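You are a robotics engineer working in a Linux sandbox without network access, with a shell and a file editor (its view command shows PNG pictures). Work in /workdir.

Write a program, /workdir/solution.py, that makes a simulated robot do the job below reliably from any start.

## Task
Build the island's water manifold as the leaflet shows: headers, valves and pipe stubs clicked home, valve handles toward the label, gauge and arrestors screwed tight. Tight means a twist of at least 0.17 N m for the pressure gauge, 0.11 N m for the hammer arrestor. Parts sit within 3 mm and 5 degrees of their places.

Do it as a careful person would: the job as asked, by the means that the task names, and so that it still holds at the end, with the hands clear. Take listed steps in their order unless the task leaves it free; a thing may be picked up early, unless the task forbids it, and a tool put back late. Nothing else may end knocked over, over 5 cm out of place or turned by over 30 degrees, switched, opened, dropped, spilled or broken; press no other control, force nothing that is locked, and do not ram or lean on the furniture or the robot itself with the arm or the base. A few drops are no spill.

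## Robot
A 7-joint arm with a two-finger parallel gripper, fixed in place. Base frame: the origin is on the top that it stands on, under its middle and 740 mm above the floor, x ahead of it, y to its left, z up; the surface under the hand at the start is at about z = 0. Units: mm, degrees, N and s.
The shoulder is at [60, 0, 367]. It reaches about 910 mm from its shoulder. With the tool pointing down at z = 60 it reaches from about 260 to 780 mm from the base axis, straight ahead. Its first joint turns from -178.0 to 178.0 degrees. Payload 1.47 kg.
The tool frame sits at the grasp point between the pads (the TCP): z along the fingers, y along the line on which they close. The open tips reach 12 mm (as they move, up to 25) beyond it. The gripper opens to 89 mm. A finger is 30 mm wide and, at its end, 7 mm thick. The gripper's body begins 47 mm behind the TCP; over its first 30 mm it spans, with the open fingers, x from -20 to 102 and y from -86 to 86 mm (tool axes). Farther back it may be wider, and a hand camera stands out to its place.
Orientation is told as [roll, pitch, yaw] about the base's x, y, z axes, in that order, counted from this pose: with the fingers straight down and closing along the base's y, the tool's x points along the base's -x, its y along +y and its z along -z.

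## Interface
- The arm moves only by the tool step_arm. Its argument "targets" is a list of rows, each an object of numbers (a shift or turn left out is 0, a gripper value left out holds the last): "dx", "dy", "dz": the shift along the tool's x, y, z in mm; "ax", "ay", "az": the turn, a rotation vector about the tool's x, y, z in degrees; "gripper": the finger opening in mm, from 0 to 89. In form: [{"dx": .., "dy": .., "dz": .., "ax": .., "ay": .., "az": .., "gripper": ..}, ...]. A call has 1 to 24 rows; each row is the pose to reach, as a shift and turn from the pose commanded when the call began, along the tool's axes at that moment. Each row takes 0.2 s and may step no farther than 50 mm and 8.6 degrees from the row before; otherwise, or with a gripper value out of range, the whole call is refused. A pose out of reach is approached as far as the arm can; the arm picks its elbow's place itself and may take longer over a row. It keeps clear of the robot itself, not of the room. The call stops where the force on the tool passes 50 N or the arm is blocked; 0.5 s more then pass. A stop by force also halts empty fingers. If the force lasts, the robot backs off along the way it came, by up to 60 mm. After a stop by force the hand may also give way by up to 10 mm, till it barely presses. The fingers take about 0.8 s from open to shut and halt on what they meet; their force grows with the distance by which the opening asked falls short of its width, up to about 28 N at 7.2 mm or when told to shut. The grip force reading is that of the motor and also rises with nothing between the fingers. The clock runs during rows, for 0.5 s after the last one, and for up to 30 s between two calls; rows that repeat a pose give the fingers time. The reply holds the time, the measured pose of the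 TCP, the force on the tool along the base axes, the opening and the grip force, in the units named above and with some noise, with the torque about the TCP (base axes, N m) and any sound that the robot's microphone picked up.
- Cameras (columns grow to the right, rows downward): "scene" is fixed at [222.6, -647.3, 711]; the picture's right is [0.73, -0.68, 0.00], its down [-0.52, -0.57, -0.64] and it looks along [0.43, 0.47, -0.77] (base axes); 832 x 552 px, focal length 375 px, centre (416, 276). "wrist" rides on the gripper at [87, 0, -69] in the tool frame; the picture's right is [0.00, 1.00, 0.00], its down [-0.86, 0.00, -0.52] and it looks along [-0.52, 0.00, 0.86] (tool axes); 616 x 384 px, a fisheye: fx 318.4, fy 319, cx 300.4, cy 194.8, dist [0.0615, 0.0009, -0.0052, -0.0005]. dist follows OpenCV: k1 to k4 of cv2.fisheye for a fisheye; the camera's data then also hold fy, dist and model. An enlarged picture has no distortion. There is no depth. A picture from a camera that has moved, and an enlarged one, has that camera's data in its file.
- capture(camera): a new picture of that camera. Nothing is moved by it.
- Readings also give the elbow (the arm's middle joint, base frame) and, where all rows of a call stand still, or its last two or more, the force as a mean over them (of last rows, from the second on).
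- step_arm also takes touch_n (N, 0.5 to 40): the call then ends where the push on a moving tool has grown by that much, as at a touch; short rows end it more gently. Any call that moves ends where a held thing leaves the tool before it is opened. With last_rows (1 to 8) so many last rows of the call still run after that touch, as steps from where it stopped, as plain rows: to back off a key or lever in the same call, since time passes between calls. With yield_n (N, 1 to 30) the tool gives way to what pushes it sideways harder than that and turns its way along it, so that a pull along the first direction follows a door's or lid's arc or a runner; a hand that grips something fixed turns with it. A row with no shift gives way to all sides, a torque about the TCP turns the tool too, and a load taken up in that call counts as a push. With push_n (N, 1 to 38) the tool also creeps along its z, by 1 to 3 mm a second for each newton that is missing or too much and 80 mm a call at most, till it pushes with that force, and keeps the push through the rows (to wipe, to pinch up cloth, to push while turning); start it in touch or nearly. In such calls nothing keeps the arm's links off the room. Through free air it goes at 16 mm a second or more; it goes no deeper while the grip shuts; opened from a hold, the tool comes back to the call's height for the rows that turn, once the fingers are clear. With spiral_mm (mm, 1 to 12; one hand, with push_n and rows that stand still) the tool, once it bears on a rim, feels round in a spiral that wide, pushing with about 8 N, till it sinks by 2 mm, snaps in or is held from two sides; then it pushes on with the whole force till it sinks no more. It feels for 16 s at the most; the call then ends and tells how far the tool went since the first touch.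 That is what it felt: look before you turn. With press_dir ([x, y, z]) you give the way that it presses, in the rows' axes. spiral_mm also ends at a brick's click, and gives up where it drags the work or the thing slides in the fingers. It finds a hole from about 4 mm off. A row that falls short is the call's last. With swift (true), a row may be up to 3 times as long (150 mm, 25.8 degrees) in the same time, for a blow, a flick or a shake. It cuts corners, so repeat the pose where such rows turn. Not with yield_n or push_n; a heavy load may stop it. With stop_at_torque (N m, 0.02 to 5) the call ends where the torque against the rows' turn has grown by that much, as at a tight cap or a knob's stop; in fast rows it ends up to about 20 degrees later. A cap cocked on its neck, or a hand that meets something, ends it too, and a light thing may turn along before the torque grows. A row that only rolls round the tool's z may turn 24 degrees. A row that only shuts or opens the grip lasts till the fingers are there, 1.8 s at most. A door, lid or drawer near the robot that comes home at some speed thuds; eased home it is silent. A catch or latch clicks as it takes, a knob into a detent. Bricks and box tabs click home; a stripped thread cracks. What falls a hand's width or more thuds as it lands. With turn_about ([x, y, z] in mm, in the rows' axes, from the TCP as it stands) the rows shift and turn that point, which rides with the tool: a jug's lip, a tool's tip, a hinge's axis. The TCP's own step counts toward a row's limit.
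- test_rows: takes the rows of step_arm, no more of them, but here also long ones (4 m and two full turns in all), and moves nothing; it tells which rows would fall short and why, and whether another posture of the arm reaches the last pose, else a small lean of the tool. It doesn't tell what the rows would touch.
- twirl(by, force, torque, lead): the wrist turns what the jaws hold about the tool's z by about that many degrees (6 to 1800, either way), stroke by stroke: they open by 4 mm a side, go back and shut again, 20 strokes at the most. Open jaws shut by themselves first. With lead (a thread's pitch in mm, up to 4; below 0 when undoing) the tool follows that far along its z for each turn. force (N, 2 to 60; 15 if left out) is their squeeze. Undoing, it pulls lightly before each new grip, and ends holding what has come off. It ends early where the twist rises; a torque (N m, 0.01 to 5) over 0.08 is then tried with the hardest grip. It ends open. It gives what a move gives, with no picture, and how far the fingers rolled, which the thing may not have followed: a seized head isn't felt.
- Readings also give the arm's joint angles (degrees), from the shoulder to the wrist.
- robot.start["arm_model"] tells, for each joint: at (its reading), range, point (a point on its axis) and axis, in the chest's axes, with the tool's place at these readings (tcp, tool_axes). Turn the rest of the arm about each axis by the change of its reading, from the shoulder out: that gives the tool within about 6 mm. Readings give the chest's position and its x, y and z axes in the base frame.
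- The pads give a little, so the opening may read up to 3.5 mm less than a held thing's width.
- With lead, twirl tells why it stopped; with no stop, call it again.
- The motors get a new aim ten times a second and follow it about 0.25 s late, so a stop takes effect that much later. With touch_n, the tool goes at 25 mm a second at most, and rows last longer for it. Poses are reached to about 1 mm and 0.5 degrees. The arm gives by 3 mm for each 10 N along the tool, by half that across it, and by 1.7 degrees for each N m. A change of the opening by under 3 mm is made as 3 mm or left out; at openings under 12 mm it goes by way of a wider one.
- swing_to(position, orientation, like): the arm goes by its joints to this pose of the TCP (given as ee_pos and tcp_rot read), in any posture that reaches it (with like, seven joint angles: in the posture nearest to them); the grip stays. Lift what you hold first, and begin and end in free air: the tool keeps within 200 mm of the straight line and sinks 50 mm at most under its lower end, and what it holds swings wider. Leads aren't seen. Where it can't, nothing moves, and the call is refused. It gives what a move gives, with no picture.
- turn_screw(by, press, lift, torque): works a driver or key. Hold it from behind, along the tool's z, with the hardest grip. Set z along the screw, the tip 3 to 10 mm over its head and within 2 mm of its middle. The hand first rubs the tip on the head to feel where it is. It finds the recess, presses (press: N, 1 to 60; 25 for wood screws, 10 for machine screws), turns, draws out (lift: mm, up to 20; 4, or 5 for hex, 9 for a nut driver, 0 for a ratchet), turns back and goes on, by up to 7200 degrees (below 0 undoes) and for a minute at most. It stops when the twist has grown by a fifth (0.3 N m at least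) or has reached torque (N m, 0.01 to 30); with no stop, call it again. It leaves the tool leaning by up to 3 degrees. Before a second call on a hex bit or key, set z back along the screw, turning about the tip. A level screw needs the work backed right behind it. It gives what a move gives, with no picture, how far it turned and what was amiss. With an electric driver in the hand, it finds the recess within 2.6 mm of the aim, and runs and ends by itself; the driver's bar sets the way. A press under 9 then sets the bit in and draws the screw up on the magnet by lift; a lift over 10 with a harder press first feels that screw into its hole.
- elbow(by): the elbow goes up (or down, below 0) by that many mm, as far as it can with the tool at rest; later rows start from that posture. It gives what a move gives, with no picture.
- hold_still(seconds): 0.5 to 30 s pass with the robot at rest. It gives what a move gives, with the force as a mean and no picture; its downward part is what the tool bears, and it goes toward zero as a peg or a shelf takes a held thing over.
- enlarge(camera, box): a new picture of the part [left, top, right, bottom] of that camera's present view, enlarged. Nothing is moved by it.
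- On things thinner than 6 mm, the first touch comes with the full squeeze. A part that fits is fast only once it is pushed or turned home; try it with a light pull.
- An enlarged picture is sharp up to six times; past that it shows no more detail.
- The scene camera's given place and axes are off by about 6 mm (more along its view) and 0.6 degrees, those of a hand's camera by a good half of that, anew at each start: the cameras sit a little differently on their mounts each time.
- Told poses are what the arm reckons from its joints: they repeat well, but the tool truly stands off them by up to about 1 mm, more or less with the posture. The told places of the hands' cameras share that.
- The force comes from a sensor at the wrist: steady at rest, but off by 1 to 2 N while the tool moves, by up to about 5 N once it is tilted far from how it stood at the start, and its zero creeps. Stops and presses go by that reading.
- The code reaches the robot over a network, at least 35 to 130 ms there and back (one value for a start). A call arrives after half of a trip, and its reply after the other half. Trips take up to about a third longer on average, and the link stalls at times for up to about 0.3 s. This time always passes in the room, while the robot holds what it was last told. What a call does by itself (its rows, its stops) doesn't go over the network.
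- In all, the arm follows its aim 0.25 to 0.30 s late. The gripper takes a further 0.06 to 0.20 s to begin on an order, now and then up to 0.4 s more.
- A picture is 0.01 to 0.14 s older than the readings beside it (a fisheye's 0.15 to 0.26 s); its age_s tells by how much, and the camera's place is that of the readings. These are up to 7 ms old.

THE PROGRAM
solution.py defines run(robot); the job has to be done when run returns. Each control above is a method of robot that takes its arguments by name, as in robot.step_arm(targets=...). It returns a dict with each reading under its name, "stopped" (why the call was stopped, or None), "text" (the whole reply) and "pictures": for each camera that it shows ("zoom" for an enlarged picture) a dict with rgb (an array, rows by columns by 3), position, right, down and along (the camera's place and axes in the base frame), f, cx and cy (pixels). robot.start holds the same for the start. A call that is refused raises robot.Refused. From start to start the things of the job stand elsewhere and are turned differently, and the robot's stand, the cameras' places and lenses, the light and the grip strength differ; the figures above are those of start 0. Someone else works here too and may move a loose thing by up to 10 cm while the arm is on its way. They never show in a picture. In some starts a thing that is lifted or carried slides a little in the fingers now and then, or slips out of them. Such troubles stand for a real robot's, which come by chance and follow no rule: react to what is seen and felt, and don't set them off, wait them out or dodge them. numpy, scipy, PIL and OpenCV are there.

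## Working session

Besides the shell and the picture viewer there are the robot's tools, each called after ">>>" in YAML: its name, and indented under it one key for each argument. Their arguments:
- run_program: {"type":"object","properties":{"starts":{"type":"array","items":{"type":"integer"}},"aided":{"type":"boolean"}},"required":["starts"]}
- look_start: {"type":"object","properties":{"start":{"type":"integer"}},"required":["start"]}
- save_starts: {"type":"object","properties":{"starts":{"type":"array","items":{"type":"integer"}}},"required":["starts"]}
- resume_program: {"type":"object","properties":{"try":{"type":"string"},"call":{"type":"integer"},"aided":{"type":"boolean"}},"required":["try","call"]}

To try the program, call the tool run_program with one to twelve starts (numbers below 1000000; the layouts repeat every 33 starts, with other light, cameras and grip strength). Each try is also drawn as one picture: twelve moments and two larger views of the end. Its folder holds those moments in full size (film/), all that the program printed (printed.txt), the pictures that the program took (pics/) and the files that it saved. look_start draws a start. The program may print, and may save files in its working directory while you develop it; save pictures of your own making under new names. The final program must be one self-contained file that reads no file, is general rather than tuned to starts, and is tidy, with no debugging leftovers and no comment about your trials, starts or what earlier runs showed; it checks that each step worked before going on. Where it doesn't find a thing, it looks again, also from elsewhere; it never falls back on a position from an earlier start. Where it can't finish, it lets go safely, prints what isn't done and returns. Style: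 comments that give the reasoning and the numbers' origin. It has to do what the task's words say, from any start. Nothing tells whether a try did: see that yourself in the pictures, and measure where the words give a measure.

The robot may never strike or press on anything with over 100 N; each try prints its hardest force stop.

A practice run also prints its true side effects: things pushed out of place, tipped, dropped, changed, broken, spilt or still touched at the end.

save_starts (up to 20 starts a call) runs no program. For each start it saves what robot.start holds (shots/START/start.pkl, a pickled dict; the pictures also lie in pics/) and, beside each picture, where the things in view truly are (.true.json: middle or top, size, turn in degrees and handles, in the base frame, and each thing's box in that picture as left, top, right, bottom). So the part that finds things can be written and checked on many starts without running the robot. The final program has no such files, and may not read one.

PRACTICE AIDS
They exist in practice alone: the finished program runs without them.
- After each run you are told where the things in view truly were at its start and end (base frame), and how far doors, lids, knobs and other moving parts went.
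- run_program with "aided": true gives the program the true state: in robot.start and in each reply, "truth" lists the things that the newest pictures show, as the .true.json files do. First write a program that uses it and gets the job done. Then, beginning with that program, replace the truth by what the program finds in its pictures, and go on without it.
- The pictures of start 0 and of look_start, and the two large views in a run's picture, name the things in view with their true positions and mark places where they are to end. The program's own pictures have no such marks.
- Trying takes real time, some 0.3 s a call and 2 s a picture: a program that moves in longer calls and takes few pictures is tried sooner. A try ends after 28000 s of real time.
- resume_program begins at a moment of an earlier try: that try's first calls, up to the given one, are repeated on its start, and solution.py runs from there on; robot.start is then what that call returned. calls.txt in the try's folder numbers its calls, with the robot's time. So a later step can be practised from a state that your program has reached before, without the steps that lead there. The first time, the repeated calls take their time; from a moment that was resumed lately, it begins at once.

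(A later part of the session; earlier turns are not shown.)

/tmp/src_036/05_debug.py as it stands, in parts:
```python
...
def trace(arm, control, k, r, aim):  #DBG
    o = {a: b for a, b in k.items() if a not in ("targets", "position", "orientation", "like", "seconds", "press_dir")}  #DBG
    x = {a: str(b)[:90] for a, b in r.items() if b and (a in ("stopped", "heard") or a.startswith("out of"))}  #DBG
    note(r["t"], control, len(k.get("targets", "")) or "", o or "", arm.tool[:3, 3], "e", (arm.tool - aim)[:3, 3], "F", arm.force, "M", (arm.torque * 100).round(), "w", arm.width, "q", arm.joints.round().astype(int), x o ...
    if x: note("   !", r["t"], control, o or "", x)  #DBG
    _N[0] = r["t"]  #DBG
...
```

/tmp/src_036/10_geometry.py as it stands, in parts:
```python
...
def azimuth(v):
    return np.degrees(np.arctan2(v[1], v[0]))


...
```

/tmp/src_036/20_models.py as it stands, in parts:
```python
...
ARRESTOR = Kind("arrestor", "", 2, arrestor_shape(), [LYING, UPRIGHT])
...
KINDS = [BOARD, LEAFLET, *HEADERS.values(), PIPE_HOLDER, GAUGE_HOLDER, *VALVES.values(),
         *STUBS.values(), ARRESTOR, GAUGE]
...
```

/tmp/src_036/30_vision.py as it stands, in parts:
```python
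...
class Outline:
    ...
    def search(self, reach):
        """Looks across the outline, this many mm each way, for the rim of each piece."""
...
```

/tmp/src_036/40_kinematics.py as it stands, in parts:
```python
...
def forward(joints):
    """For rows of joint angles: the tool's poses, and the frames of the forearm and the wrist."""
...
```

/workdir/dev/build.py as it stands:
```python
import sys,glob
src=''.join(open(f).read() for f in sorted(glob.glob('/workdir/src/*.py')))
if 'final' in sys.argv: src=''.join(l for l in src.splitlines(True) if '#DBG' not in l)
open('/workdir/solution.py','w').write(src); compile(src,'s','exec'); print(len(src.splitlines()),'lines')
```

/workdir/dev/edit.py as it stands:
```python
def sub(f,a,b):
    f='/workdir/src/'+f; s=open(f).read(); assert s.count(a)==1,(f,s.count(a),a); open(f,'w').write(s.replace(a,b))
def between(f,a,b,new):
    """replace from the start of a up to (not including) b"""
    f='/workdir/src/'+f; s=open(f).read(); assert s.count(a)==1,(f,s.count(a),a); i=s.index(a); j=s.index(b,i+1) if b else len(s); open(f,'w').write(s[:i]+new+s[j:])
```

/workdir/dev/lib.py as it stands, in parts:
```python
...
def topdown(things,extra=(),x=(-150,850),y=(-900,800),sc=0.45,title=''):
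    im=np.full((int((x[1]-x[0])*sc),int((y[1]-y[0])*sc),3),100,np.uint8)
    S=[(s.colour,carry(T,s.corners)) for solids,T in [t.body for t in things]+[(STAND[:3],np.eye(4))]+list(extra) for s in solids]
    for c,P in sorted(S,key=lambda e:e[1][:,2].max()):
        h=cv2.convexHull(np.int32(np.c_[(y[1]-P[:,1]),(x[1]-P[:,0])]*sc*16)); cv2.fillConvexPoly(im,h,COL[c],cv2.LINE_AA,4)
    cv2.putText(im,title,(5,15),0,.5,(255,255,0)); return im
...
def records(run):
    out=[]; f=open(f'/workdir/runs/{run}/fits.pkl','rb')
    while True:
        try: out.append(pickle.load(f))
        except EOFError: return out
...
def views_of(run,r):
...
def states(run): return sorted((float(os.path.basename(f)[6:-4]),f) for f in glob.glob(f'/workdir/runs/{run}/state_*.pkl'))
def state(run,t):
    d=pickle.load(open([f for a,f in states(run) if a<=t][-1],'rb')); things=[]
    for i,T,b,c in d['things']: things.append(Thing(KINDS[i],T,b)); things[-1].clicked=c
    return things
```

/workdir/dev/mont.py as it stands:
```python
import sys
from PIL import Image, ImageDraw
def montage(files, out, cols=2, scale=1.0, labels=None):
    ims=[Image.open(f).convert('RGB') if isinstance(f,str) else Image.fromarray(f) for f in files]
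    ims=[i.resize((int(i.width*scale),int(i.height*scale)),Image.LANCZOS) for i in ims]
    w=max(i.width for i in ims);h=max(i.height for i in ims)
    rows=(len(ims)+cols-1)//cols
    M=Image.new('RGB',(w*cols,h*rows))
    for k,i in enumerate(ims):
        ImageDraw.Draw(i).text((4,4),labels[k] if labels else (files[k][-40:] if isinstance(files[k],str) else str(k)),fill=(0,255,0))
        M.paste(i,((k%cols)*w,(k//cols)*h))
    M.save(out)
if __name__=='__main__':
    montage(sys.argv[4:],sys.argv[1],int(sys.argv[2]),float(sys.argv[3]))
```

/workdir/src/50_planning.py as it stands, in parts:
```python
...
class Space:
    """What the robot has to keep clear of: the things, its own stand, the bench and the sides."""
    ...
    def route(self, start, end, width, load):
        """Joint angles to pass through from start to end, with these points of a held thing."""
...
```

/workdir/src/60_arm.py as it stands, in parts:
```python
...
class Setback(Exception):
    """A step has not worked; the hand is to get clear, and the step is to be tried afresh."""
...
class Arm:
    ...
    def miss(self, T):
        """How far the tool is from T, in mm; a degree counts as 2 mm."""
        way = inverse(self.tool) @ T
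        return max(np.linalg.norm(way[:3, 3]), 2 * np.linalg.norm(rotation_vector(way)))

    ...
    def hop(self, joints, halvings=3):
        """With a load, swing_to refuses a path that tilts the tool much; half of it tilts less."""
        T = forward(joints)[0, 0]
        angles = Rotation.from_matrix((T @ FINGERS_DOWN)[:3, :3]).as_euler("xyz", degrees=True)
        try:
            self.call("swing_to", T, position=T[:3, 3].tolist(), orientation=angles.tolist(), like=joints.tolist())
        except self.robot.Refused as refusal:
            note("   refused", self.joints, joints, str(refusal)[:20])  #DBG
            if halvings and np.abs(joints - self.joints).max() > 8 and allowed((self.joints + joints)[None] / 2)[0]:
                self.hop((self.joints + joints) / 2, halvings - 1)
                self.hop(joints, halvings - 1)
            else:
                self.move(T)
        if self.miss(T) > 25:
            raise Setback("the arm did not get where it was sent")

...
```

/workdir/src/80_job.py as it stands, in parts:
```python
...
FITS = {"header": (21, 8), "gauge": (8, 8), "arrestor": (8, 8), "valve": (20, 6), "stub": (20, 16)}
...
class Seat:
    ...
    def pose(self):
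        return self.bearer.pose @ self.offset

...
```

```bash
cd /workdir && export OMP_NUM_THREADS=1 OPENBLAS_NUM_THREADS=1 && cat > /tmp/t20.py <<'E'
from lib import *
import time,lib,re
N=[0]
def nt(*a,**k):
    if a[0]=='  detour': N[0]+=1
lib.note=nt
for run in sys.argv[1:]:
    rows=[]
    for l in open(f'/workdir/runs/{run}/trace.txt'):
        m=re.search(r' w (\S+) q \[([^\]]*)\]',l); rows.append((float(l.split()[0]),l.split()[1],float(m[1]),np.array(m[2].split(),float)))
    t0=states(run)[0][0]; n=0; tt=0; bad=[]
    i=0
    while i<len(rows)-1:
        if rows[i+1][1]=='swing_to' and rows[i][1]!='swing_to' and rows[i][0]>t0:
            j=i+1
            while j+1<len(rows) and rows[j+1][1]=='swing_to': j+=1
            th=state(run,rows[i][0]); a,b=rows[i][3],rows[j][3]; w=min(rows[i][2],rows[min(j+1,len(rows)-1)][2])
            tool=forward(a)[0,0][:3,3]
            if w<70: th=[t for t in th if t.built or t.kind.name not in FITS or np.linalg.norm((t.place-tool)[:2])>70]
            N[0]=0; t=time.time(); R=Space(th).route(a,b,max(w,20),np.zeros((0,3))); t=time.time()-t; tt+=t; n+=1
            if N[0] or R is None: bad.append((rows[i][0],w,R and len(R),round(t,1)))
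            i=j
        else: i+=1
    print(run,n,round(tt,1),bad,flush=True)
E
(dev/py /tmp/t20.py 036_start16 036_start15 035_start1 > /tmp/o1.txt 2>&1 & dev/py /tmp/t20.py 036_start18 035_start6 034_start3 > /tmp/o2.txt 2>&1; wait); cat /tmp/o1.txt /tmp/o2.txt; sed -n 230,262p runs/036_start16/log.txt | cut -c1-170
```

```text
036_start16 100 7.3 []
036_start15 102 7.5 []
035_start1 94 19.6 []
036_start18 97 9.8 []
035_start6 89 11.6 []
034_start3 93 8.3 []
  insert blue valve of 20 [0. 0.] F [ 0.   0.2 -0.1] [ 0.4 -0.6 14. ] d=[ 0.4 -0.6 14. ] r=[0.  0.1 0.1] tilt 69.46
   ! 1267.80 step_arm  {'heard': 'snap'}
  pushed d=[-0.5 -1.   2. ] r=[ 0.3 -0.2  0. ] [ 1.4 -2.1  9.9] 1
  measure blue valve 1 0.75 d=[ 0.2 -0.1  0.9] r=[0.5 0.  1. ]
  spin 0.99
DONE blue valve t 1284.00 cpu 215.64
plan blue valve [ 573.9 -243.8   13.3] 4.45 t 1296.90
SETBACK blue valve no clear way for the arm t 1296.90
plan blue valve [ 573.9 -244.    13.2] 5.06 t 1306.10
SETBACK blue valve no clear way for the arm t 1306.10
plan blue valve [ 573.9 -244.    13.2] 5.79 t 1315.30
  layover (np.float64(2.2), array([  47.5, -389.5,   13.1]))
  pick blue valve [ 573.9 -244.    13.3] alone d=[-0. -0. -0.] r=[ 0.3  0.2 -0.1] both d=[-0.  -0.   0.1] r=[-0.3 -0.1 -0.1]
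  gripped 24.80 of 26.30 aim [-0.1 -0.1  0.3] F [-0.8 -0.2 -0.6] tilt 20.01 open 32
   ! 1335.20 step_arm  {'heard': 'thud'}
   ! 1336.30 swing_to  {'stopped': 'the held thing left the tool; the commanded pose is now the measured one'}
SETBACK blue valve the arm did not get where it was sent t 1336.30
lost sight of blue valve [ 573.6 -244.1   83.1]
blue valve candidate [ 501.6 -183.7   12.9] [ 1.  -0.2 -0. ] 0.83 0.85
blue valve candidate [ 501.6 -183.7   13. ] [-1.   0.2  0. ] 0.72 0.82
blue valve candidate [ 493.8 -186.6   29.9] [ 0. -0.  1.] 0.36 0.39
found blue valve 1 of 1 [ 502. -184.   13.]
plan blue valve [ 501.4 -184.1   13.3] 4.27 t 1350.60
  pick blue valve [ 507.6 -190.3   13.2] alone d=[ 6.2 -6.1 -0.1] r=[ 1.6 -0.4  6.8] both d=[ 6.2 -6.1 -0.1] r=[ 1.6 -0.4  6.8]
SETBACK blue valve the blue valve has shifted t 1369.20
plan blue valve [ 507.5 -190.    13.2] 4.73 t 1382.20
  pick blue valve [ 507.5 -190.3   13. ] alone d=[-0.  -0.5 -0. ] r=[-0.8 -0.1 -0.2] both d=[-0.  -0.3 -0.3] r=[-1.2  0.  -0.1]
  gripped 24.80 of 26.30 aim [ 0.4 -0.2 -0.3] F [-0.5 -0.2 -0.7] tilt 35.56 open 32
  sight blue header 0.70 d=[ 0.6 -0.5 -0.1] r=[0. 0. 0.]
  hold blue valve still 93.33 0.58 d=[ 0.8  1.  -1.2] r=[ 0.7  0.  -0.2]
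  hold blue valve slid 105.68 0.64 d=[ 1.2  0.7 -1. ] r=[ 5.   1.1 -3.6]
   ! 1428.60 step_arm {'touch_n': 5} {'stopped': 'stopped in row 4: the force on the tool changed by as much as was asked; the commanded pos'}
  insert blue valve of 20 [0. 0.] F [ 0.9  0.4 11.7] [ 0.2  0.  21.2] d=[-0.1  1.8 20.9] r=[0.4 0.2 0.1] tilt 59.63
```

```bash
cd /workdir && export OMP_NUM_THREADS=1 OPENBLAS_NUM_THREADS=1 && cat > /tmp/e1.py <<'E'
from edit import *
sub('60_arm.py','''        if self.miss(T) > 25:
            raise''','''        if "left the tool" in str(self.stopped):
            raise Setback("the part slipped out of the fingers")
        if self.miss(T) > 25:
            raise''')
E
dev/py /tmp/e1.py && python3 dev/build.py && python3 -m py_compile solution.py && ls RESUME 2>&1
```

```text
2588 lines
ls: cannot access 'RESUME': No such file or directory
```

>>> run_program:
  starts: [46,47,52,53,54,55]

```text
start 46: the program ran to its end; ended at 1941 s after 1258 calls; force stops 0; side effects: none; picture: runs/037_start46/film.png
truly, at the start (base frame, mm): cold header middle [322.0, 150.0, 31.0], turned 1.0 degrees; hot header middle [237.0, 220.0, 31.0], turned -6.0 degrees; hammer arrestor middle [260.0, 405.0, 13.0], turned -170.0 degrees; hammer arrestor middle [498.0, 320.0, 12.0], turned -80.0 degrees; pressure gauge middle [150.0, 336.0, 26.0], turned -101.0 degrees; blue valve middle [373.0, -616.0, 13.0], turned 34.0 degrees; blue valve middle [270.0, -384.0, 13.0], turned -118.0 degrees; blue valve middle [183.0, -422.0, 13.0], turned -95.0 degrees; red valve middle [524.0, -448.0, 13.0], turned -20.0 degrees; red valve middle [388.0, -386.0, 13.0], turned 97.0 degrees; blue pipe stub middle [156.0, -512.0, 48.0], turned -93.0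 degrees; blue pipe stub middle [256.0, -517.0, 48.0], turned -93.0 degrees; blue pipe stub middle [356.0, -521.0, 48.0], turned -93.0 degrees; red pipe stub middle [206.0, -514.0, 48.0], turned -93.0 degrees; red pipe stub middle [306.0, -519.0, 48.0], turned -93.0 degrees; manifold leaflet middle [574.0, -120.0, 133.0], turned -90.0 degrees
truly, at the end (base frame, mm): cold header middle [215.0, -104.0, 52.0], turned -90.0 degrees; hot header middle [315.0, -140.0, 52.0], turned -90.0 degrees; hammer arrestor middle [315.0, -57.0, 109.0], turned -18.0 degrees; hammer arrestor middle [215.0, -57.0, 109.0], turned 62.0 degrees; pressure gauge middle [215.0, 13.0, 86.0], turned -132.0 degrees; blue valve middle [207.0, -235.0, 93.0], turned -90.0 degrees; blue valve middle [207.0, -175.0, 93.0], turned -89.0 degrees; blue valve middle [207.0, -115.0, 93.0], turned -92.0 degrees; red valve middle [307.0, -235.0, 93.0], turned -91.0 degrees; red valve middle [307.0, -175.0, 93.0], turned -90.0 degrees; blue pipe stub middle [215.0, -235.0, 143.0], turned 36.0 degrees; blue pipe stub middle [214.0, -115.0, 143.0], turned -110.0 degrees; blue pipe stub middle [215.0, -175.0, 143.0], turned 149.0 degrees; red pipe stub middle [315.0, -235.0, 143.0], turned 169.0 degrees; red pipe stub middle [315.0, -175.0, 143.0], turned 16.0 degrees; manifold leaflet middle [574.0, -120.0, 133.0], turned -90.0 degrees
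The manifold is built.

start 47: the program ran to its end; ended at 2044 s after 1314 calls; force stops 0; side effects: none; picture: runs/037_start47/film.png
truly, at the start (base frame, mm): cold header middle [348.0, 143.0, 31.0], turned -4.0 degrees; hot header middle [398.0, 234.0, 20.0], turned -1.0 degrees; hammer arrestor middle [584.0, 341.0, 13.0], turned -22.0 degrees; hammer arrestor middle [374.0, 93.0, 13.0], turned 12.0 degrees; pressure gauge middle [227.0, 390.0, 26.0], turned -17.0 degrees; blue valve middle [329.0, -448.0, 13.0], turned 105.0 degrees; blue valve middle [328.0, -604.0, 13.0], turned -110.0 degrees; blue valve middle [401.0, -350.0, 13.0], turned 176.0 degrees; red valve middle [217.0, -312.0, 13.0], turned 90.0 degrees; red valve middle [401.0, -140.0, 13.0], turned -102.0 degrees; blue pipe stub middle [220.0, -525.0, 48.0], turned -90.0 degrees; blue pipe stub middle [320.0, -525.0, 48.0], turned -90.0 degrees; blue pipe stub middle [420.0, -525.0, 48.0], turned -90.0 degrees; red pipe stub middle [270.0, -525.0, 48.0], turned -90.0 degrees; red pipe stub middle [370.0, -525.0, 48.0], turned -90.0 degrees; manifold leaflet middle [574.0, -120.0, 133.0], turned -90.0 degrees
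truly, at the end (base frame, mm): cold header middle [215.0, -104.0, 52.0], turned -90.0 degrees; hot header middle [315.0, -140.0, 52.0], turned -90.0 degrees; hammer arrestor middle [215.0, -57.0, 109.0], turned 10.0 degrees; hammer arrestor middle [315.0, -57.0, 109.0], turned -65.0 degrees; pressure gauge middle [215.0, 13.0, 86.0], turned -45.0 degrees; blue valve middle [207.0, -175.0, 93.0], turned -90.0 degrees; blue valve middle [207.0, -235.0, 93.0], turned -89.0 degrees; blue valve middle [207.0, -115.0, 93.0], turned -89.0 degrees; red valve middle [307.0, -235.0, 93.0], turned -92.0 degrees; red valve middle [307.0, -175.0, 93.0], turned -89.0 degrees; blue pipe stub middle [215.0, -115.0, 143.0], turned 28.0 degrees; blue pipe stub middle [215.0, -235.0, 143.0], turned 51.0 degrees; blue pipe stub middle [214.0, -175.0, 143.0], turned 77.0 degrees; red pipe stub middle [315.0, -175.0, 143.0], turned 175.0 degrees; red pipe stub middle [315.0, -235.0, 143.0], turned -176.0 degrees; manifold leaflet middle [574.0, -120.0, 133.0], turned -90.0 degrees
The manifold is built.

start 52: the program ran to its end; ended at 1981 s after 1200 calls; force stops 2, the hardest at 50 N; side effects: none; picture: runs/037_start52/film.png
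truly, at the start (base frame, mm): cold header middle [266.0, 120.0, 31.0], turned 1.0 degrees; hot header middle [239.0, 204.0, 31.0], turned 1.0 degrees; hammer arrestor middle [403.0, 179.0, 12.0], turned 56.0 degrees; hammer arrestor middle [369.0, 320.0, 12.0], turned 93.0 degrees; pressure gauge middle [166.0, 293.0, 26.0], turned -40.0 degrees; blue valve middle [151.0, -468.0, 13.0], turned 79.0 degrees; blue valve middle [277.0, -640.0, 13.0], turned -16.0 degrees; blue valve middle [-16.0, -449.0, 13.0], turned 10.0 degrees; red valve middle [285.0, -365.0, 13.0], turned -132.0 degrees; red valve middle [372.0, -456.0, 13.0], turned 83.0 degrees; blue pipe stub middle [216.0, -567.0, 48.0], turned -88.0 degrees; blue pipe stub middle [316.0, -563.0, 48.0], turned -88.0 degrees; blue pipe stub middle [416.0, -560.0, 48.0], turned -88.0 degrees; red pipe stub middle [266.0, -565.0, 48.0], turned -88.0 degrees; red pipe stub middle [366.0, -562.0, 48.0], turned -88.0 degrees; manifold leaflet middle [508.0, -161.0, 133.0], turned -95.0 degrees
truly, at the end (base frame, mm): cold header middle [215.0, -154.0, 52.0], turned -90.0 degrees; hot header middle [315.0, -190.0, 52.0], turned -90.0 degrees; hammer arrestor middle [215.0, -107.0, 109.0], turned 30.0 degrees; hammer arrestor middle [369.0, 320.0, 12.0], turned 93.0 degrees; pressure gauge middle [215.0, -37.0, 86.0], turned -70.0 degrees; blue valve middle [207.0, -165.0, 93.0], turned -89.0 degrees; blue valve middle [207.0, -285.0, 93.0], turned -90.0 degrees; blue valve middle [207.0, -225.0, 93.0], turned -90.0 degrees; red valve middle [307.0, -225.0, 93.0], turned -89.0 degrees; red valve middle [307.0, -285.0, 93.0], turned -91.0 degrees; blue pipe stub middle [215.0, -225.0, 143.0], turned 56.0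 degrees; blue pipe stub middle [215.0, -285.0, 143.0], turned 22.0 degrees; blue pipe stub middle [215.0, -165.0, 143.0], turned 131.0 degrees; red pipe stub middle [315.0, -285.0, 143.0], turned 154.0 degrees; red pipe stub middle [315.0, -225.0, 143.0], turned 49.0 degrees; manifold leaflet middle [508.0, -161.0, 133.0], turned -95.0 degrees
Not done: a arrestor; the hand can't get at the arrestor.

start 53: the program ran to its end; ended at 2137 s after 1373 calls; force stops 0; side effects: none; picture: runs/037_start53/film.png
truly, at the start (base frame, mm): cold header middle [450.0, 31.0, 31.0], turned -179.0 degrees; hot header middle [466.0, 130.0, 20.0], turned -178.0 degrees; hammer arrestor middle [489.0, 189.0, 13.0], turned -51.0 degrees; hammer arrestor middle [310.0, 182.0, 13.0], turned 169.0 degrees; pressure gauge middle [379.0, 286.0, 26.0], turned 172.0 degrees; blue valve middle [246.0, -477.0, 13.0], turned 177.0 degrees; blue valve middle [392.0, -377.0, 13.0], turned 60.0 degrees; blue valve middle [117.0, -650.0, 13.0], turned -51.0 degrees; red valve middle [373.0, -727.0, 13.0], turned -117.0 degrees; red valve middle [475.0, -491.0, 13.0], turned -87.0 degrees; blue pipe stub middle [309.0, -626.0, 48.0], turned -86.0 degrees; blue pipe stub middle [409.0, -619.0, 48.0], turned -86.0 degrees; blue pipe stub middle [509.0, -613.0, 48.0], turned -86.0 degrees; red pipe stub middle [359.0, -623.0, 48.0], turned -86.0 degrees; red pipe stub middle [459.0, -616.0, 48.0], turned -86.0 degrees; manifold leaflet middle [574.0, -220.0, 133.0], turned -90.0 degrees
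truly, at the end (base frame, mm): cold header middle [215.0, -204.0, 52.0], turned -90.0 degrees; hot header middle [315.0, -240.0, 52.0], turned -90.0 degrees; hammer arrestor middle [215.0, -157.0, 109.0], turned 134.0 degrees; hammer arrestor middle [315.0, -157.0, 109.0], turned -92.0 degrees; pressure gauge middle [215.0, -87.0, 86.0], turned 163.0 degrees; blue valve middle [207.0, -215.0, 93.0], turned -89.0 degrees; blue valve middle [207.0, -335.0, 93.0], turned -90.0 degrees; blue valve middle [207.0, -275.0, 93.0], turned -90.0 degrees; red valve middle [307.0, -335.0, 93.0], turned -89.0 degrees; red valve middle [307.0, -275.0, 93.0], turned -89.0 degrees; blue pipe stub middle [215.0, -215.0, 143.0], turned 114.0 degrees; blue pipe stub middle [215.0, -275.0, 143.0], turned 47.0 degrees; blue pipe stub middle [215.0, -335.0, 143.0], turned -166.0 degrees; red pipe stub middle [315.0, -275.0, 143.0], turned 101.0 degrees; red pipe stub middle [315.0, -335.0, 143.0], turned 53.0 degrees; manifold leaflet middle [574.0, -220.0, 133.0], turned -90.0 degrees
truly, parts that move: battery charger battery release key turns from 0 (shut) to 12 (open) degrees: -0 at the start, -0 to -0 on the way, -0 at the end
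The manifold is built.

start 54: the program ran to its end; ended at 2432 s after 1511 calls; force stops 0; side effects: none; picture: runs/037_start54/film.png
truly, at the start (base frame, mm): cold header middle [331.0, 497.0, 31.0], turned 1.0 degrees; hot header middle [400.0, 580.0, 20.0], turned -177.0 degrees; hammer arrestor middle [224.0, 434.0, 13.0], turned 93.0 degrees; hammer arrestor middle [209.0, 748.0, 13.0], turned 148.0 degrees; pressure gauge middle [335.0, 769.0, 26.0], turned 157.0 degrees; blue valve middle [483.0, -94.0, 13.0], turned 27.0 degrees; blue valve middle [415.0, 73.0, 13.0], turned -19.0 degrees; blue valve middle [401.0, 201.0, 13.0], turned -97.0 degrees; red valve middle [330.0, -30.0, 13.0], turned -119.0 degrees; red valve middle [330.0, -267.0, 13.0], turned -133.0 degrees; blue pipe stub middle [204.0, -175.0, 48.0], turned -80.0 degrees; blue pipe stub middle [303.0, -158.0, 48.0], turned -80.0 degrees; blue pipe stub middle [401.0, -141.0, 48.0], turned -80.0 degrees; red pipe stub middle [253.0, -167.0, 48.0], turned -80.0 degrees; red pipe stub middle [352.0, -150.0, 48.0], turned -80.0 degrees
truly, at the end (base frame, mm): cold header middle [215.0, 246.0, 52.0], turned -90.0 degrees; hot header middle [315.0, 210.0, 52.0], turned -90.0 degrees; hammer arrestor middle [224.0, 434.0, 13.0], turned 93.0 degrees; hammer arrestor middle [315.0, 293.0, 109.0], turned 72.0 degrees; pressure gauge middle [215.0, 363.0, 86.0], turned -79.0 degrees; blue valve middle [207.0, 235.0, 93.0], turned -91.0 degrees; blue valve middle [207.0, 115.0, 93.0], turned -89.0 degrees; blue valve middle [207.0, 175.0, 93.0], turned -90.0 degrees; red valve middle [308.0, 115.0, 93.0], turned -88.0 degrees; red valve middle [308.0, 173.0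, 95.0], turned -85.0 degrees; blue pipe stub middle [214.0, 115.0, 143.0], turned -4.0 degrees; blue pipe stub middle [215.0, 235.0, 143.0], turned 7.0 degrees; blue pipe stub middle [215.0, 175.0, 143.0], turned -26.0 degrees; red pipe stub middle [262.0, 220.0, 36.0], turned 139.0 degrees; red pipe stub middle [315.0, 152.0, 154.0], turned 62.0 degrees; manifold leaflet middle [574.0, 230.0, 133.0], turned -90.0 degrees
Not done: a arrestor; the hand can't get at the arrestor.
Not done: a red stub; the hand can't get at the red stub.
Not done: a red stub; the hand can't get at the red stub.

start 55: the program ran to its end; ended at 2006 s after 1296 calls; force stops 0; side effects: none; picture: runs/037_start55/film.png
truly, at the start (base frame, mm): cold header middle [394.0, -184.0, 31.0], turned -90.0 degrees; hot header middle [574.0, 143.0, 20.0], turned 118.0 degrees; hammer arrestor middle [510.0, 76.0, 13.0], turned 92.0 degrees; hammer arrestor middle [220.0, 60.0, 13.0], turned 148.0 degrees; pressure gauge middle [389.0, 233.0, 26.0], turned -97.0 degrees; blue valve middle [209.0, -788.0, 13.0], turned -36.0 degrees; blue valve middle [374.0, -451.0, 13.0], turned 1.0 degrees; blue valve middle [232.0, -545.0, 13.0], turned -92.0 degrees; red valve middle [117.0, -503.0, 13.0], turned -133.0 degrees; red valve middle [355.0, -553.0, 13.0], turned 59.0 degrees; blue pipe stub middle [190.0, -665.0, 48.0], turned -89.0 degrees; blue pipe stub middle [290.0, -663.0, 48.0], turned -89.0 degrees; blue pipe stub middle [390.0, -662.0, 48.0], turned -89.0 degrees; red pipe stub middle [240.0, -664.0, 48.0], turned -89.0 degrees; red pipe stub middle [340.0, -663.0, 48.0], turned -89.0 degrees; pipe holder middle [290.0, -663.0, 15.0], turned -89.0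 degrees
truly, at the end (base frame, mm): cold header middle [215.0, -254.0, 52.0], turned -90.0 degrees; hot header middle [315.0, -290.0, 52.0], turned -90.0 degrees; hammer arrestor middle [215.0, -207.0, 109.0], turned -76.0 degrees; hammer arrestor middle [315.0, -207.0, 109.0], turned -117.0 degrees; pressure gauge middle [215.0, -137.0, 86.0], turned -139.0 degrees; blue valve middle [207.0, -385.0, 93.0], turned -89.0 degrees; blue valve middle [207.0, -325.0, 93.0], turned -89.0 degrees; blue valve middle [207.0, -265.0, 93.0], turned -90.0 degrees; red valve middle [307.0, -325.0, 93.0], turned -90.0 degrees; red valve middle [307.0, -385.0, 93.0], turned -89.0 degrees; blue pipe stub middle [215.0, -265.0, 143.0], turned 59.0 degrees; blue pipe stub middle [215.0, -325.0, 143.0], turned 148.0 degrees; blue pipe stub middle [215.0, -385.0, 143.0], turned 129.0 degrees; red pipe stub middle [315.0, -325.0, 143.0], turned -21.0 degrees; red pipe stub middle [315.0, -385.0, 143.0], turned 169.0 degrees; manifold leaflet middle [560.0, -255.0, 133.0], turned -93.0 degrees
The manifold is built.
```

```bash
cd /workdir; dev/sb 037 2>&1 | cut -c1-200 | head -70; cat dev/sb
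```

```text
== 037_start46 END t 1940.70 cpu 289.98 MB 508
SETBACK blue valve the part slipped out of the fingers t 903.30
lost sight of blue valve [ 218.7 -330.1  200.8]
SETBACK red valve the part slipped out of the fingers t 1240.50
lost sight of red valve [ 358.5 -540.5  147.1]
== 037_start47 END t 2043.90 cpu 360.00 MB 512
SETBACK red valve the fingers did not close on the red valve t 1312.00
== 037_start52 END t 1980.80 cpu 367.93 MB 502
SETBACK arrestor the hand can't get at the arrestor t 711.10
SETBACK arrestor the hand can't get at the arrestor t 722.30
SETBACK arrestor the hand can't get at the arrestor t 733.40
SETBACK arrestor the hand can't get at the arrestor t 745.70
SETBACK arrestor the hand can't get at the arrestor t 757.00
SETBACK arrestor the hand can't get at the arrestor t 768.10
SETBACK arrestor the hand can't get at the arrestor t 779.20
SETBACK arrestor the hand can't get at the arrestor t 790.60
== 037_start53 END t 2137.10 cpu 445.42 MB 532
SETBACK red header the part slipped out of the fingers t 220.50
lost sight of red header [463.7 121.2  53.6]
SETBACK red valve the part slipped out of the fingers t 1225.20
lost sight of red valve [ 146.1 -560.2   99.7]
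SETBACK blue stub the part slipped out of the fingers t 1565.80
lost sight of blue stub [ 411.5 -488.8  222.9]
lost sight of blue stub [ 536.2 -851.1    7.9]
SETBACK blue stub something is no longer where it was t 1777.00
== 037_start54 END t 2431.90 cpu 438.34 MB 516
SETBACK arrestor the hand can't get at the arrestor t 698.10
SETBACK arrestor the hand can't get at the arrestor t 707.90
SETBACK arrestor the hand can't get at the arrestor t 717.70
SETBACK arrestor the hand can't get at the arrestor t 727.50
SETBACK arrestor the hand can't get at the arrestor t 737.10
SETBACK arrestor the hand can't get at the arrestor t 746.80
SETBACK arrestor the hand can't get at the arrestor t 756.60
SETBACK arrestor the hand can't get at the arrestor t 766.50
lost sight of red stub [ 360.9 -147.2   48. ]
SETBACK red stub something is no longer where it was t 1731.00
lost sight of red stub [316.2 175.9 142.6]
SETBACK red stub the red stub has not stayed in its seat t 1834.20
SETBACK red stub the red stub has shifted t 1868.80
lost sight of red stub [316.2 175.9 142.6]
SETBACK red stub the red stub has not stayed in its seat t 1968.80
lost sight of red stub [327.3 100.1  66.1]
SETBACK red stub something is no longer where it was t 1988.40
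SETBACK red stub the hand was held up on its way t 2090.20
lost sight of red stub [316.2 175.9 142.6]
SETBACK red stub the red stub has not stayed in its seat t 2257.80
lost sight of red stub [421.6 -48.4   8. ]
SETBACK red stub the hand can't get at the red stub t 2277.50
SETBACK red stub the hand can't get at the red stub t 2291.50
SETBACK red stub the hand can't get at the red stub t 2304.10
SETBACK red stub the hand can't get at the red stub t 2316.80
SETBACK red stub the hand can't get at the red stub t 2329.30
SETBACK red stub the hand can't get at the red stub t 2341.80
SETBACK red stub the hand can't get at the red stub t 2354.90
SETBACK red stub the hand can't get at the red stub t 2368.90
SETBACK red stub the hand can't get at the red stub t 2383.30
== 037_start55 END t 2005.40 cpu 316.93 MB 497
lost sight of arrestor [510.7  78.1  12.4]
SETBACK red header something is no longer where it was t 167.50
lost sight of arrestor [218.6  62.5  12.4]
#!/bin/bash
for d in /workdir/runs/$1_*; do echo "== ${d##*/} $(grep END $d/log.txt)"; grep -e SETBACK -e 'lost sight' -e 'recover' -e Traceback -e blocked $d/log.txt | cut -c1-140; done
```

```bash
cd /workdir && awk '/DONE blue stub/{n++} n>=3' runs/037_start54/log.txt | grep -v candidate | cut -c1-190 | head -110
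```

```text
DONE blue stub t 1723.60 cpu 296.91
lost sight of red stub [ 360.9 -147.2   48. ]
SETBACK red stub something is no longer where it was t 1731.00
found red stub 1 of 1 [ 354. -149.   40.]
plan red stub [ 254.3 -166.3   48. ] 0.64 t 1741.80
  pick red stub [ 254.4 -166.2   47.8] alone d=[ 0.7  0.  -0. ] r=[0.1 0.  0.5] both d=[ 0.1  0.1 -0.2] r=[0.1 0.  1.8]
  gripped 15.70 of 16 aim [0.2 0.4 0.3] F [ 0.1  0.  -0.2] tilt 19.99 open 22
  sight red valve 0.72 d=[-0.2 -0.8  0.1] r=[0. 0. 0.]
  hold red stub still 83.94 0.40 d=[ 1.5 -1.   0.2] r=[-0.9 -0.5  0. ]
  hold red stub slid 185.77 0.82 d=[ 2.8 -8.6 -6.3] r=[ 2.1 -0.1  0.1]
   ! 1782.90 step_arm {'touch_n': 5} {'stopped': 'stopped in row 11: the force on the tool changed by as much as was asked; the commanded po'}
  insert red stub of 20 [0. 0.] F [-0.7 -0.5 13.3] [-0.1  0.5 14.2] d=[-0.6  0.6 14.1] r=[ 0.3 -0.3  0.3] tilt 22.11
  pushed d=[-0.2  0.2 14. ] r=[ 0.4 -0.5 -0. ] [-1.1  0.1 23.5] 0
  touch d=[ 0.4 -0.3 -3.6] r=[ 0.1  0.  -0.2] [ 0.   0.4 -0.1] tilt 0.00 w 0.00
  pressed d=[ 0.4 -0.3 -3.6] r=[ 0.1  0.  -0.2] [ 0.   0.4 -0.1] 0
  measure red stub 1 0.05 d=[-0.1  1.  -0.5] r=[-0.2 -0.   0. ]
  measure red stub 2 0.06 d=[ 0.1  1.6 -0.7] r=[-0.2  0.   0. ]
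  measure red stub 3 0.06 d=[-0.3  0.7 -0.2] r=[-0. -0.  0.]
lost sight of red stub [316.2 175.9 142.6]
SETBACK red stub the red stub has not stayed in its seat t 1834.20
  measure red stub 1 0.06 d=[-0.9 -0.7  0.2] r=[ 0.1 -0.1  0. ]
  measure red stub 2 0.07 d=[-0.5 -1.   0.2] r=[ 0.2 -0.   0. ]
  measure red stub 3 0.06 d=[-0.8 -0.8  0.2] r=[ 0.2 -0.   0. ]
found red stub 1 of 1 [423. -49.   8.]
plan red stub [ 352.8 -149.3   40. ] 0.64 t 1857.00
  pick red stub [ 344.9 -148.9   40.1] alone d=[-8.   0.4  0.1] r=[ 0.1 -0.   1.2] both d=[-8.   0.4  0.1] r=[ 0.1 -0.   1.2]
SETBACK red stub the red stub has shifted t 1868.80
plan red stub [ 344.9 -148.9   40.1] 0.67 t 1880.80
  pick red stub [ 345.6 -146.6   40.1] alone d=[ 0.7  2.3 -0. ] r=[-0.  -0.  -2.9] both d=[ 0.8  2.3 -0. ] r=[-0.  -0.  -4.6]
  gripped 15.70 of 16 aim [-0.1  0.2 -0.1] F [-0.1 -0.2 -0.3] tilt 19.99 open 22
  sight red valve 0.77 d=[-0.4 -0.3  0. ] r=[0. 0. 0.]
  hold red stub still 145.03 0.68 d=[0.7 0.2 0.8] r=[ 0.6 -0.1  0. ]
  hold red stub slid 171.17 0.79 d=[0.8 0.1 1.5] r=[1.6 0.  0. ]
   ! 1920.30 step_arm {'touch_n': 5} {'stopped': 'stopped in row 11: the force on the tool changed by as much as was asked; the commanded po'}
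  insert red stub of 20 [0. 0.] F [-0.3 -0.3 12.7] [-0.   0.4 12.9] d=[-0.   0.2 12.8] r=[ 0.1 -0.3 -0.2] tilt 20.29
  pushed d=[ 0.2 -0.1 12.8] r=[ 0.3 -0.5 -0.2] [-1.  -0.5 23.5] 0
  touch d=[-0.1  0.5 -4.4] r=[-0.2  0.   0. ] [-0.1 -0.2 -0.2] tilt 0.00 w 0.00
  pressed d=[-0.1  0.5 -4.4] r=[-0.2  0.   0. ] [-0.1 -0.2 -0.2] 0
  measure red stub 1 0.04 d=[-0.2  0.2 -0. ] r=[-0. -0. -0.]
  measure red stub 2 0.04 d=[-1.5 -0.5  0.3] r=[ 0.1 -0.1  0. ]
  measure red stub 3 0.04 d=[-1.5 -0.3  0.3] r=[ 0.  -0.2  0. ]
lost sight of red stub [316.2 175.9 142.6]
SETBACK red stub the red stub has not stayed in its seat t 1968.80
  measure red stub 1 0.08 d=[-0.3  0.2  0.1] r=[ 0.  0. -0.]
  measure red stub 2 0.04 d=[-0.3  0.   0.1] r=[-0. -0. -0.]
  measure red stub 3 0.05 d=[-2.5 -1.4 -0. ] r=[0.1 0.3 0. ]
found red stub 1 of 1 [327. 100.  66.]
lost sight of red stub [327.3 100.1  66.1]
SETBACK red stub something is no longer where it was t 1988.40
  measure red stub 1 0.39 d=[ 0.1 -0.   0.1] r=[0.  0.1 0. ]
  measure red stub 2 0.35 d=[-0.7  0.3 -0. ] r=[-0.   0.1 -0. ]
  measure red stub 3 0.25 d=[-0.8  0.4  0.1] r=[-0.   0.1 -0. ]
found red stub 0 of 1
found red stub 0 of 1
found red stub 0 of 1
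found red stub 0 of 1
found red stub 0 of 1
found red stub 1 of 1 [423. -48.   8.]
plan red stub [421.7 -48.6   8. ] 5.56 t 2041.10
  layover (np.float64(3.3), array([ 557. , -218.9,    8. ]))
  pick red stub [421.6 -48.3   7.9] alone d=[-0.2  0.4 -0. ] r=[-134.7 -119.4    0. ] both d=[-0.2  0.3 -0.1] r=[-134.7 -119.4    0. ]
  gripped 15.70 of 16 aim [ 0.1 -0.4 -0.2] F [-0.1  0.  -0.1] tilt 31.48 open 27
  sight red valve 0.65 d=[-1.3  0.4  0.2] r=[0. 0. 0.]
  hold red stub still 118.26 0.59 d=[ 1.7 -0.4 -1.3] r=[-0.1 -0.1 -0. ]
  hold red stub slid 138.84 0.69 d=[  1.9  -0.5 -12.4] r=[ 0.3  0.5 -0. ]
   ! 2087.90 step_arm {'touch_n': 6} {'stopped': 'stopped in row 6: the force on the tool changed by as much as was asked; the commanded pos'}
   ! 2089.20 step_arm {'touch_n': 6} {'stopped': 'stopped in row 2: the force on the tool changed by as much as was asked; the commanded pos'}
   ! 2090.20 step_arm {'touch_n': 6} {'stopped': 'stopped in row 2: the force on the tool changed by as much as was asked; the commanded pos'}
SETBACK red stub the hand was held up on its way t 2090.20
  hold red stub still 80.69 0.91 d=[ 0.   0.1 -0.8] r=[ 0.  -0.2  0.1]
  set down red stub [135.3 530.1  11. ] short by -1.30 [-0.4 -0.1 -0.4]
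plan red stub [135.1 526.2   8. ] 2.10 t 2125.20
  pick red stub [135.1 526.2   8. ] alone d=[-0.3  0.1 -0.1] r=[ 0.  -0.4 -0.3] both d=[-0.1  0.  -0. ] r=[-179.9   -6.    -0.7]
  gripped 15.70 of 16 aim [0.1 0.1 0. ] F [-0.2 -0.4 -0.1] tilt 40.01 open 22
  sight red valve 0.80 d=[ 0.  -0.3 -0. ] r=[0. 0. 0.]
  hold red stub still 18.27 0.15 d=[ 1.  -0.5 -0.3] r=[-0.1 -0.2 -0. ]
  hold red stub slid 83.81 0.67 d=[  3.5  -2.  -10.1] r=[0. 0. 0.]
   ! 2169.70 step_arm {'touch_n': 6} {'stopped': 'stopped in row 2: the force on the tool changed by as much as was asked; the commanded pos'}
   ! 2171.00 step_arm {'touch_n': 6} {'stopped': 'stopped in row 1: the force on the tool changed by as much as was asked; the commanded pos'}
   ! 2172.10 step_arm {'touch_n': 6} {'stopped': 'stopped in row 1: the force on the tool changed by as much as was asked; the commanded pos'}
   ! 2173.40 step_arm {'touch_n': 5} {'stopped': 'stopped in row 3: the force on the tool changed by as much as was asked; the commanded pos'}
  insert red stub of 20 [0. 0.] F [ 1.5  1.  11.7] [-0.1  0.1 25.5] d=[ 0.1  0.9 24.6] r=[ 0.6  0.1 -0.2] tilt 50.18
   ! 2186.10 step_arm {'touch_n': 5} {'stopped': 'stopped in row 4: the force on the tool changed by as much as was asked; the commanded pos'}
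  insert red stub of 20 [2.3 0. ] F [ 1.2  2.5 13.8] [ 4.2  0.3 21.9] d=[ 3.8  1.7 19.3] r=[ 0.9 -0.2 -0.2] tilt 50.18
   ! 2196.70 step_arm {'touch_n': 5} {'stopped': 'stopped in row 5: the force on the tool changed by as much as was asked; the commanded pos'}
  insert red stub of 20 [-1.1  2. ] F [-0.3  1.6 11.7] [-0.7  3.1 19.3] d=[-4.2  5.4 11.2] r=[0.1 0.1 0. ] tilt 50.18
  pushed d=[-4.9  6.  10.9] r=[ 0.4  0.1 -0.2] [ 1.3  1.7 22.9] 0
   ! 2214.70 step_arm  {'heard': 'thud'}
  touch d=[-0.  -0.1 -4.2] r=[0.  0.1 0. ] [-0.  -0.1  0. ] tilt 0.00 w 0.00
  pressed d=[-0.  -0.1 -4.2] r=[0.  0.1 0. ] [-0.  -0.1  0. ] 0
  measure red stub 1 0.00 d=[-0.1 -0.1 -0. ] r=[ 0. -0. -0.]
  measure red stub 2 0.10 d=[-1.   0.1  0.1] r=[-0.  -0.2 -0. ]
  measure red stub 3 0.07 d=[-0.8 -1.1 -0.5] r=[ 0.1 -0.1  0. ]
lost sight of red stub [316.2 175.9 142.6]
SETBACK red stub the red stub has not stayed in its seat t 2257.80
  measure red stub 1 0.02 d=[ 0.  0. -0.] r=[-0. -0. -0.]
  measure red stub 2 0.01 d=[-0.6 -0.3  0.1] r=[ 0.  -0.1 -0. ]
  measure red stub 3 0.06 d=[ 2.1 -1.  -0.1] r=[ 0.1  0.3 -0. ]
lost sight of red stub [421.6 -48.4   8. ]
found red stub 2 of 2 [265. 224.  26.] [296. 123.  58.]
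plan red stub [264.9 223.6  26.1] None t 2277.50
  layover None
SETBACK red stub the hand can't get at the red stub t 2277.50
plan red stub [296.1 123.   58. ] None t 2291.50
  layover None
SETBACK red stub the hand can't get at the red stub t 2291.50
plan red stub [296.1 123.   58. ] None t 2304.10
  layover None
SETBACK red stub the hand can't get at the red stub t 2304.10
plan red stub [296.1 123.   58. ] None t 2316.80
```

```bash
cd /workdir && export OMP_NUM_THREADS=1 OPENBLAS_NUM_THREADS=1 && cat dev/show.py; cat > /tmp/v1.py <<'E'
from lib import *
ims=[]
for run,t in (('037_start52',711.1),('037_start54',698.1)):
    R=[r for r in records(run) if r['tag']=='confirm' and r['t']<=t+.1 and KINDS[r['kind']] is ARRESTOR][-1]
    v=views_of(run,R)[0]; ims.append(np.uint8(np.clip(v.rgb,0,255)))
    th=state(run,t); ims.append(cv2.resize(topdown(th,x=(50,600),y=(-100,700) if '54' in run else (-300,500),sc=.77),(616,384)))
    for x in th:
        if x.kind.name in('arrestor','gauge holder','board'): print(run,x.kind,x.place,round(azimuth(x.pose[:3,2 if x.kind is ARRESTOR else 0])),x.built)
Image.fromarray(np.vstack([np.hstack(ims[:2]),np.hstack(ims[2:])])).save('/tmp/a.png')
E
dev/py /tmp/v1.py
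```

```text
from lib import *
# show.py RUN:t ... -> /tmp/a.png, fitted overlays of each view
ims=[]
for a in sys.argv[1:]:
    run,t=a.split(':'); r=min(records(run),key=lambda r:abs(r['t']-float(t))+(0 if r['tag']==os.environ.get('TAG',r['tag']) else 1e4)); k=KINDS[r['kind']]
    for v in views_of(run,r)[:int(os.environ.get('N',2))]:
        T=r['fitted'] if r['fitted'] is not None and 'NOM' not in os.environ else r['T']
        im=cv2.resize(overlay(v,k.solids,T,others_of(r)),(400,400),interpolation=cv2.INTER_AREA); cv2.putText(im,f"{run} {r['t']}",(3,12),0,.45,(255,255,0)); ims.append(im)
while len(ims)%4: ims.append(0*ims[0])
Image.fromarray(np.vstack([np.hstack(ims[i:i+4]) for i in range(0,len(ims),4)])).save('/tmp/a.png')
037_start52 board [ 254.7 -158.6   17.8] -90 True
037_start52 gauge holder [385.9 286.8   0.1] -172 False
037_start52 arrestor [369.1 320.1  12.5] -176 False
037_start52 arrestor [ 214.4 -105.3  108.8] 0 True
037_start54 board [256.  240.4  17.6] -90 True
037_start54 gauge holder [246.9 690.4   0.2] 23 False
037_start54 arrestor [224.9 431.6  12.5] 2 False
037_start54 arrestor [316.  293.9 108.6] 0 True
```

View /tmp/a.png

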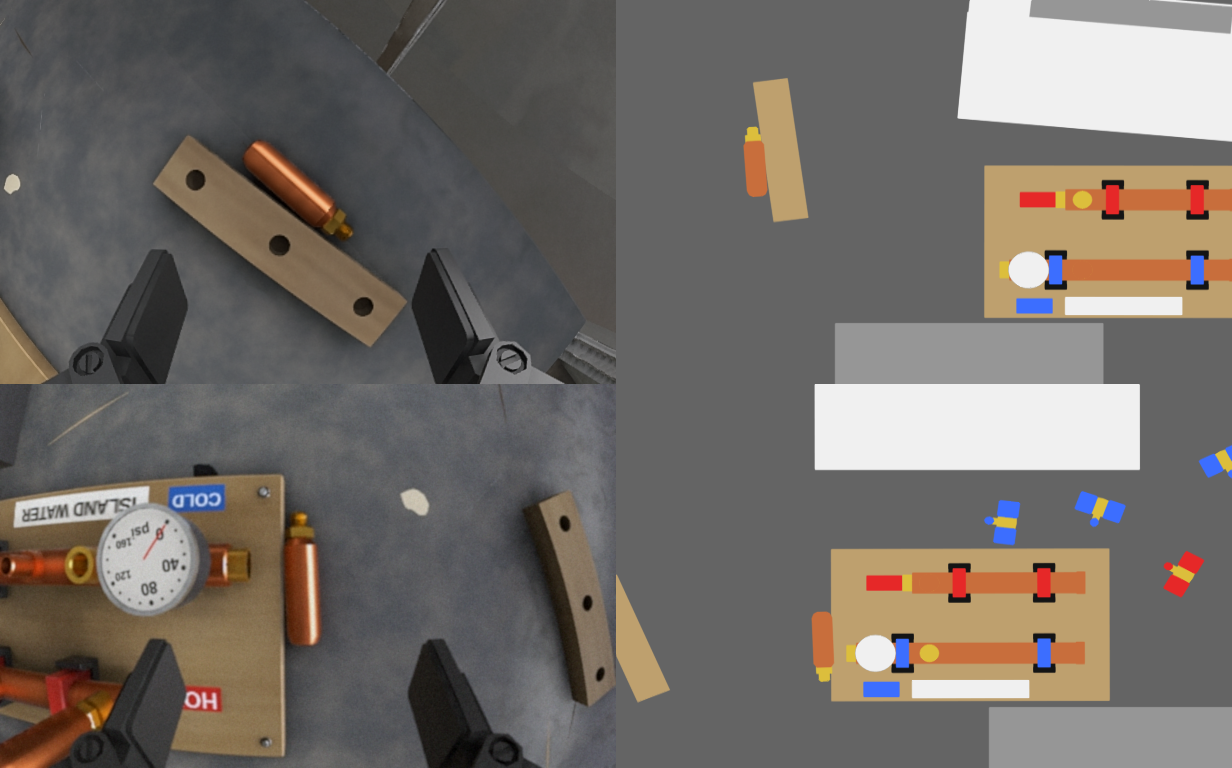

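```bash
cd /workdir && export OMP_NUM_THREADS=1 OPENBLAS_NUM_THREADS=1 && grep -v candidate runs/037_start54/log.txt | awk '/plan red valve/{p=1} /plan blue stub/{p=0} p' | cut -c1-170 | head -40; grep -v candidate runs/037_start54/log.txt | grep "found red stub\|found pipe\|found blue stub" | head -3; cat > /tmp/v1.py <<'E'
from lib import *
for r in records('037_start54'):
    if 1700<r['t']<1975 and r['tag']!='confirm': print(r['t'],r['tag'],KINDS[r['kind']],len(r['views']),end=' | ')
E
dev/py /tmp/v1.py
```

```text
plan red valve [ 325.7 -272.4   13.2] 2.51 t 793.60
  pick red valve [ 325.6 -272.7   12.9] alone d=[ 0.4 -0.9 -0. ] r=[0.1 0.2 0.2] both d=[-0.1 -0.3 -0.4] r=[0.2 0.2 0. ]
  gripped 24.80 of 26.30 aim [0.5 0.2 0.2] F [-0.1 -0.  -0.6] tilt 29.88 open 32
  sight red header 0.73 d=[-0.1 -0.3 -0. ] r=[0. 0. 0.]
  hold red valve still 55.11 0.68 d=[ 0.2 -0.3 -0.1] r=[-0.2 -0.  -0. ]
  hold red valve slid 55.53 0.51 d=[  0.5   3.  -12.1] r=[-4.3  0.1  0.9]
  insert red valve of 20 [0. 0.] F [ 0.3 -0.7  0.8] [ 0.1 -0.3 14.5] d=[ 0.1 -0.3 14.5] r=[-0.1 -0.2 -0.1] tilt 60.09
  pushed d=[-0.1 -1.3  5.7] r=[ 1.  -0.3  0.1] [ 1.1 -1.2 20.5] 0
   ! 875.80 step_arm {'touch_n': 4} {'stopped': 'stopped in row 17: the force on the tool changed by as much as was asked; the commanded po'}
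  touch d=[-0.   0.2  5.9] r=[-0.1  0.1 -0.2] [0.2 0.  0.4] tilt 0.00 w 13.10
   ! 882.10 step_arm  {'heard': 'snap'}
  pressed d=[-0.3  0.   1.1] r=[ 0.2 -0.3 -0.3] [-0.7 -1.2 20. ] 1
  measure red valve 1 0.88 d=[-0.3 -0.2  0.7] r=[-0.2  0.   0.3]
  spin 0.26
DONE red valve t 892.60 cpu 198.72
plan red valve [327.7 -37.2  13.3] 2.26 t 904.20
  pick red valve [327.8 -37.1  13.2] alone d=[ 0.2  0.2 -0. ] r=[ 1.9 -1.   0.2] both d=[ 0.1  0.1 -0.1] r=[ 0.5 -0.2  0.2]
  gripped 25.90 of 26.30 aim [-0.1  0.1  0.3] F [ 0.1 -0.2 -0.5] tilt 31.42 open 32
  sight red header 0.71 d=[-0.2 -0.1 -0. ] r=[0. 0. 0.]
  hold red valve still 104.56 0.73 d=[ 0.4  0.2 -0.9] r=[ 0.2 -0.1  0.1]
  insert red valve of 20 [0. 0.] F [-0.4  0.2  0.4] [-0.1  0.1 14.5] d=[-0.1  0.1 14.5] r=[ 0.2 -0.1  0.2] tilt 59.87
  pushed d=[0.1 1.7 4.3] r=[ 1.1 -0.6  0.1] [ 0.3 -0.8 21.8] 0
   ! 976.80 step_arm {'touch_n': 4} {'stopped': 'stopped in row 17: the force on the tool changed by as much as was asked; the commanded po'}
  touch d=[0.4 0.3 5.8] r=[ 0.  0. -0.] [ 0.6 -0.1  0.8] tilt 0.00 w 12.80
   ! 982.10 step_arm  {'heard': 'snap'}
  pressed d=[0.1 0.3 0.9] r=[ 0.1 -0.3  0. ] [-0.5  0.3 17. ] 1
  measure red valve 1 0.33 d=[-0.5 -0.   0.8] r=[-0.1  0.2  0.5]
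  measure red valve 2 0.81 d=[-0.8 -0.3  1.3] r=[-0.3 -0.1  0.9]
  spin 0.94
DONE red valve t 997.80 cpu 207.40
plan blue valve [491.4 -90.2  13.2] 3.26 t 1005.80
  pick blue valve [491.5 -90.1  13.2] alone d=[0.1 0.3 0.1] r=[ 0.8 -1.6  0.3] both d=[ 0.1  0.1 -0. ] r=[ 0.4 -0.9  0.1]
  gripped 25.20 of 26.30 aim [0.3 0.2 0.7] F [-0.5 -0.1 -0.2] tilt 22.43 open 32
   refused [-19.   -0.5   9.4 154.5 -97.7 -42.7  -7.4] [ -56.8    2.7   45.2  167.  -111.4  -73.4   11.4] it found no way ther
   refused [ -19.1    1.1    8.5  160.6 -104.6  -58.4    2.3] [ -56.8    2.7   45.2  167.  -111.4  -73.4   11.4] it found no way ther
   refused [ -19.3    1.6    8.   164.3 -107.4  -66.4    6. ] [ -56.8    2.7   45.2  167.  -111.4  -73.4   11.4] it found no way ther
   refused [ -19.3    2.1    7.9  165.5 -109.3  -70.6    8.3] [ -56.8    2.7   45.2  167.  -111.4  -73.4   11.4] it found no way ther
  sight blue header 0.90 d=[ 0.7 -0.6 -0. ] r=[0. 0. 0.]
  hold blue valve still 40.78 0.46 d=[ 0.7  0.2 -0. ] r=[ 0.1 -0.1 -0. ]
  hold blue valve slid 59.80 0.49 d=[ -0.5   8.3 -11.2] r=[1.2 0.1 0.5]
found pipe holder 1 of 1 [ 305. -159.   -1.]
found blue stub 3 of 3 [ 305. -158.   46.] [ 404. -140.   47.] [ 205. -175.   48.]
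found red stub 2 of 2 [ 354. -150.   47.] [ 256. -167.   47.]
1718.2 measure blue stub 1 | 1723.6 measure blue valve 1 | 1770.4 sight red valve 1 | 1771.8 hold red stub 2 | 1825.7 measure red stub 1 | 1829.8 measure red stub 2 | 1834.2 measure red stub 3 | 1837.8 measure red stub 1 | 1841.6 measure red stub 2 | 1846.9 measure red stub 3 | 1908.2 sight red valve 1 | 1909.6 hold red stub 2 | 1962.4 measure red stub 1 | 1965.7 measure red stub 2 | 1968.8 measure red stub 3 | 1972.6 measure red stub 1 | 
```

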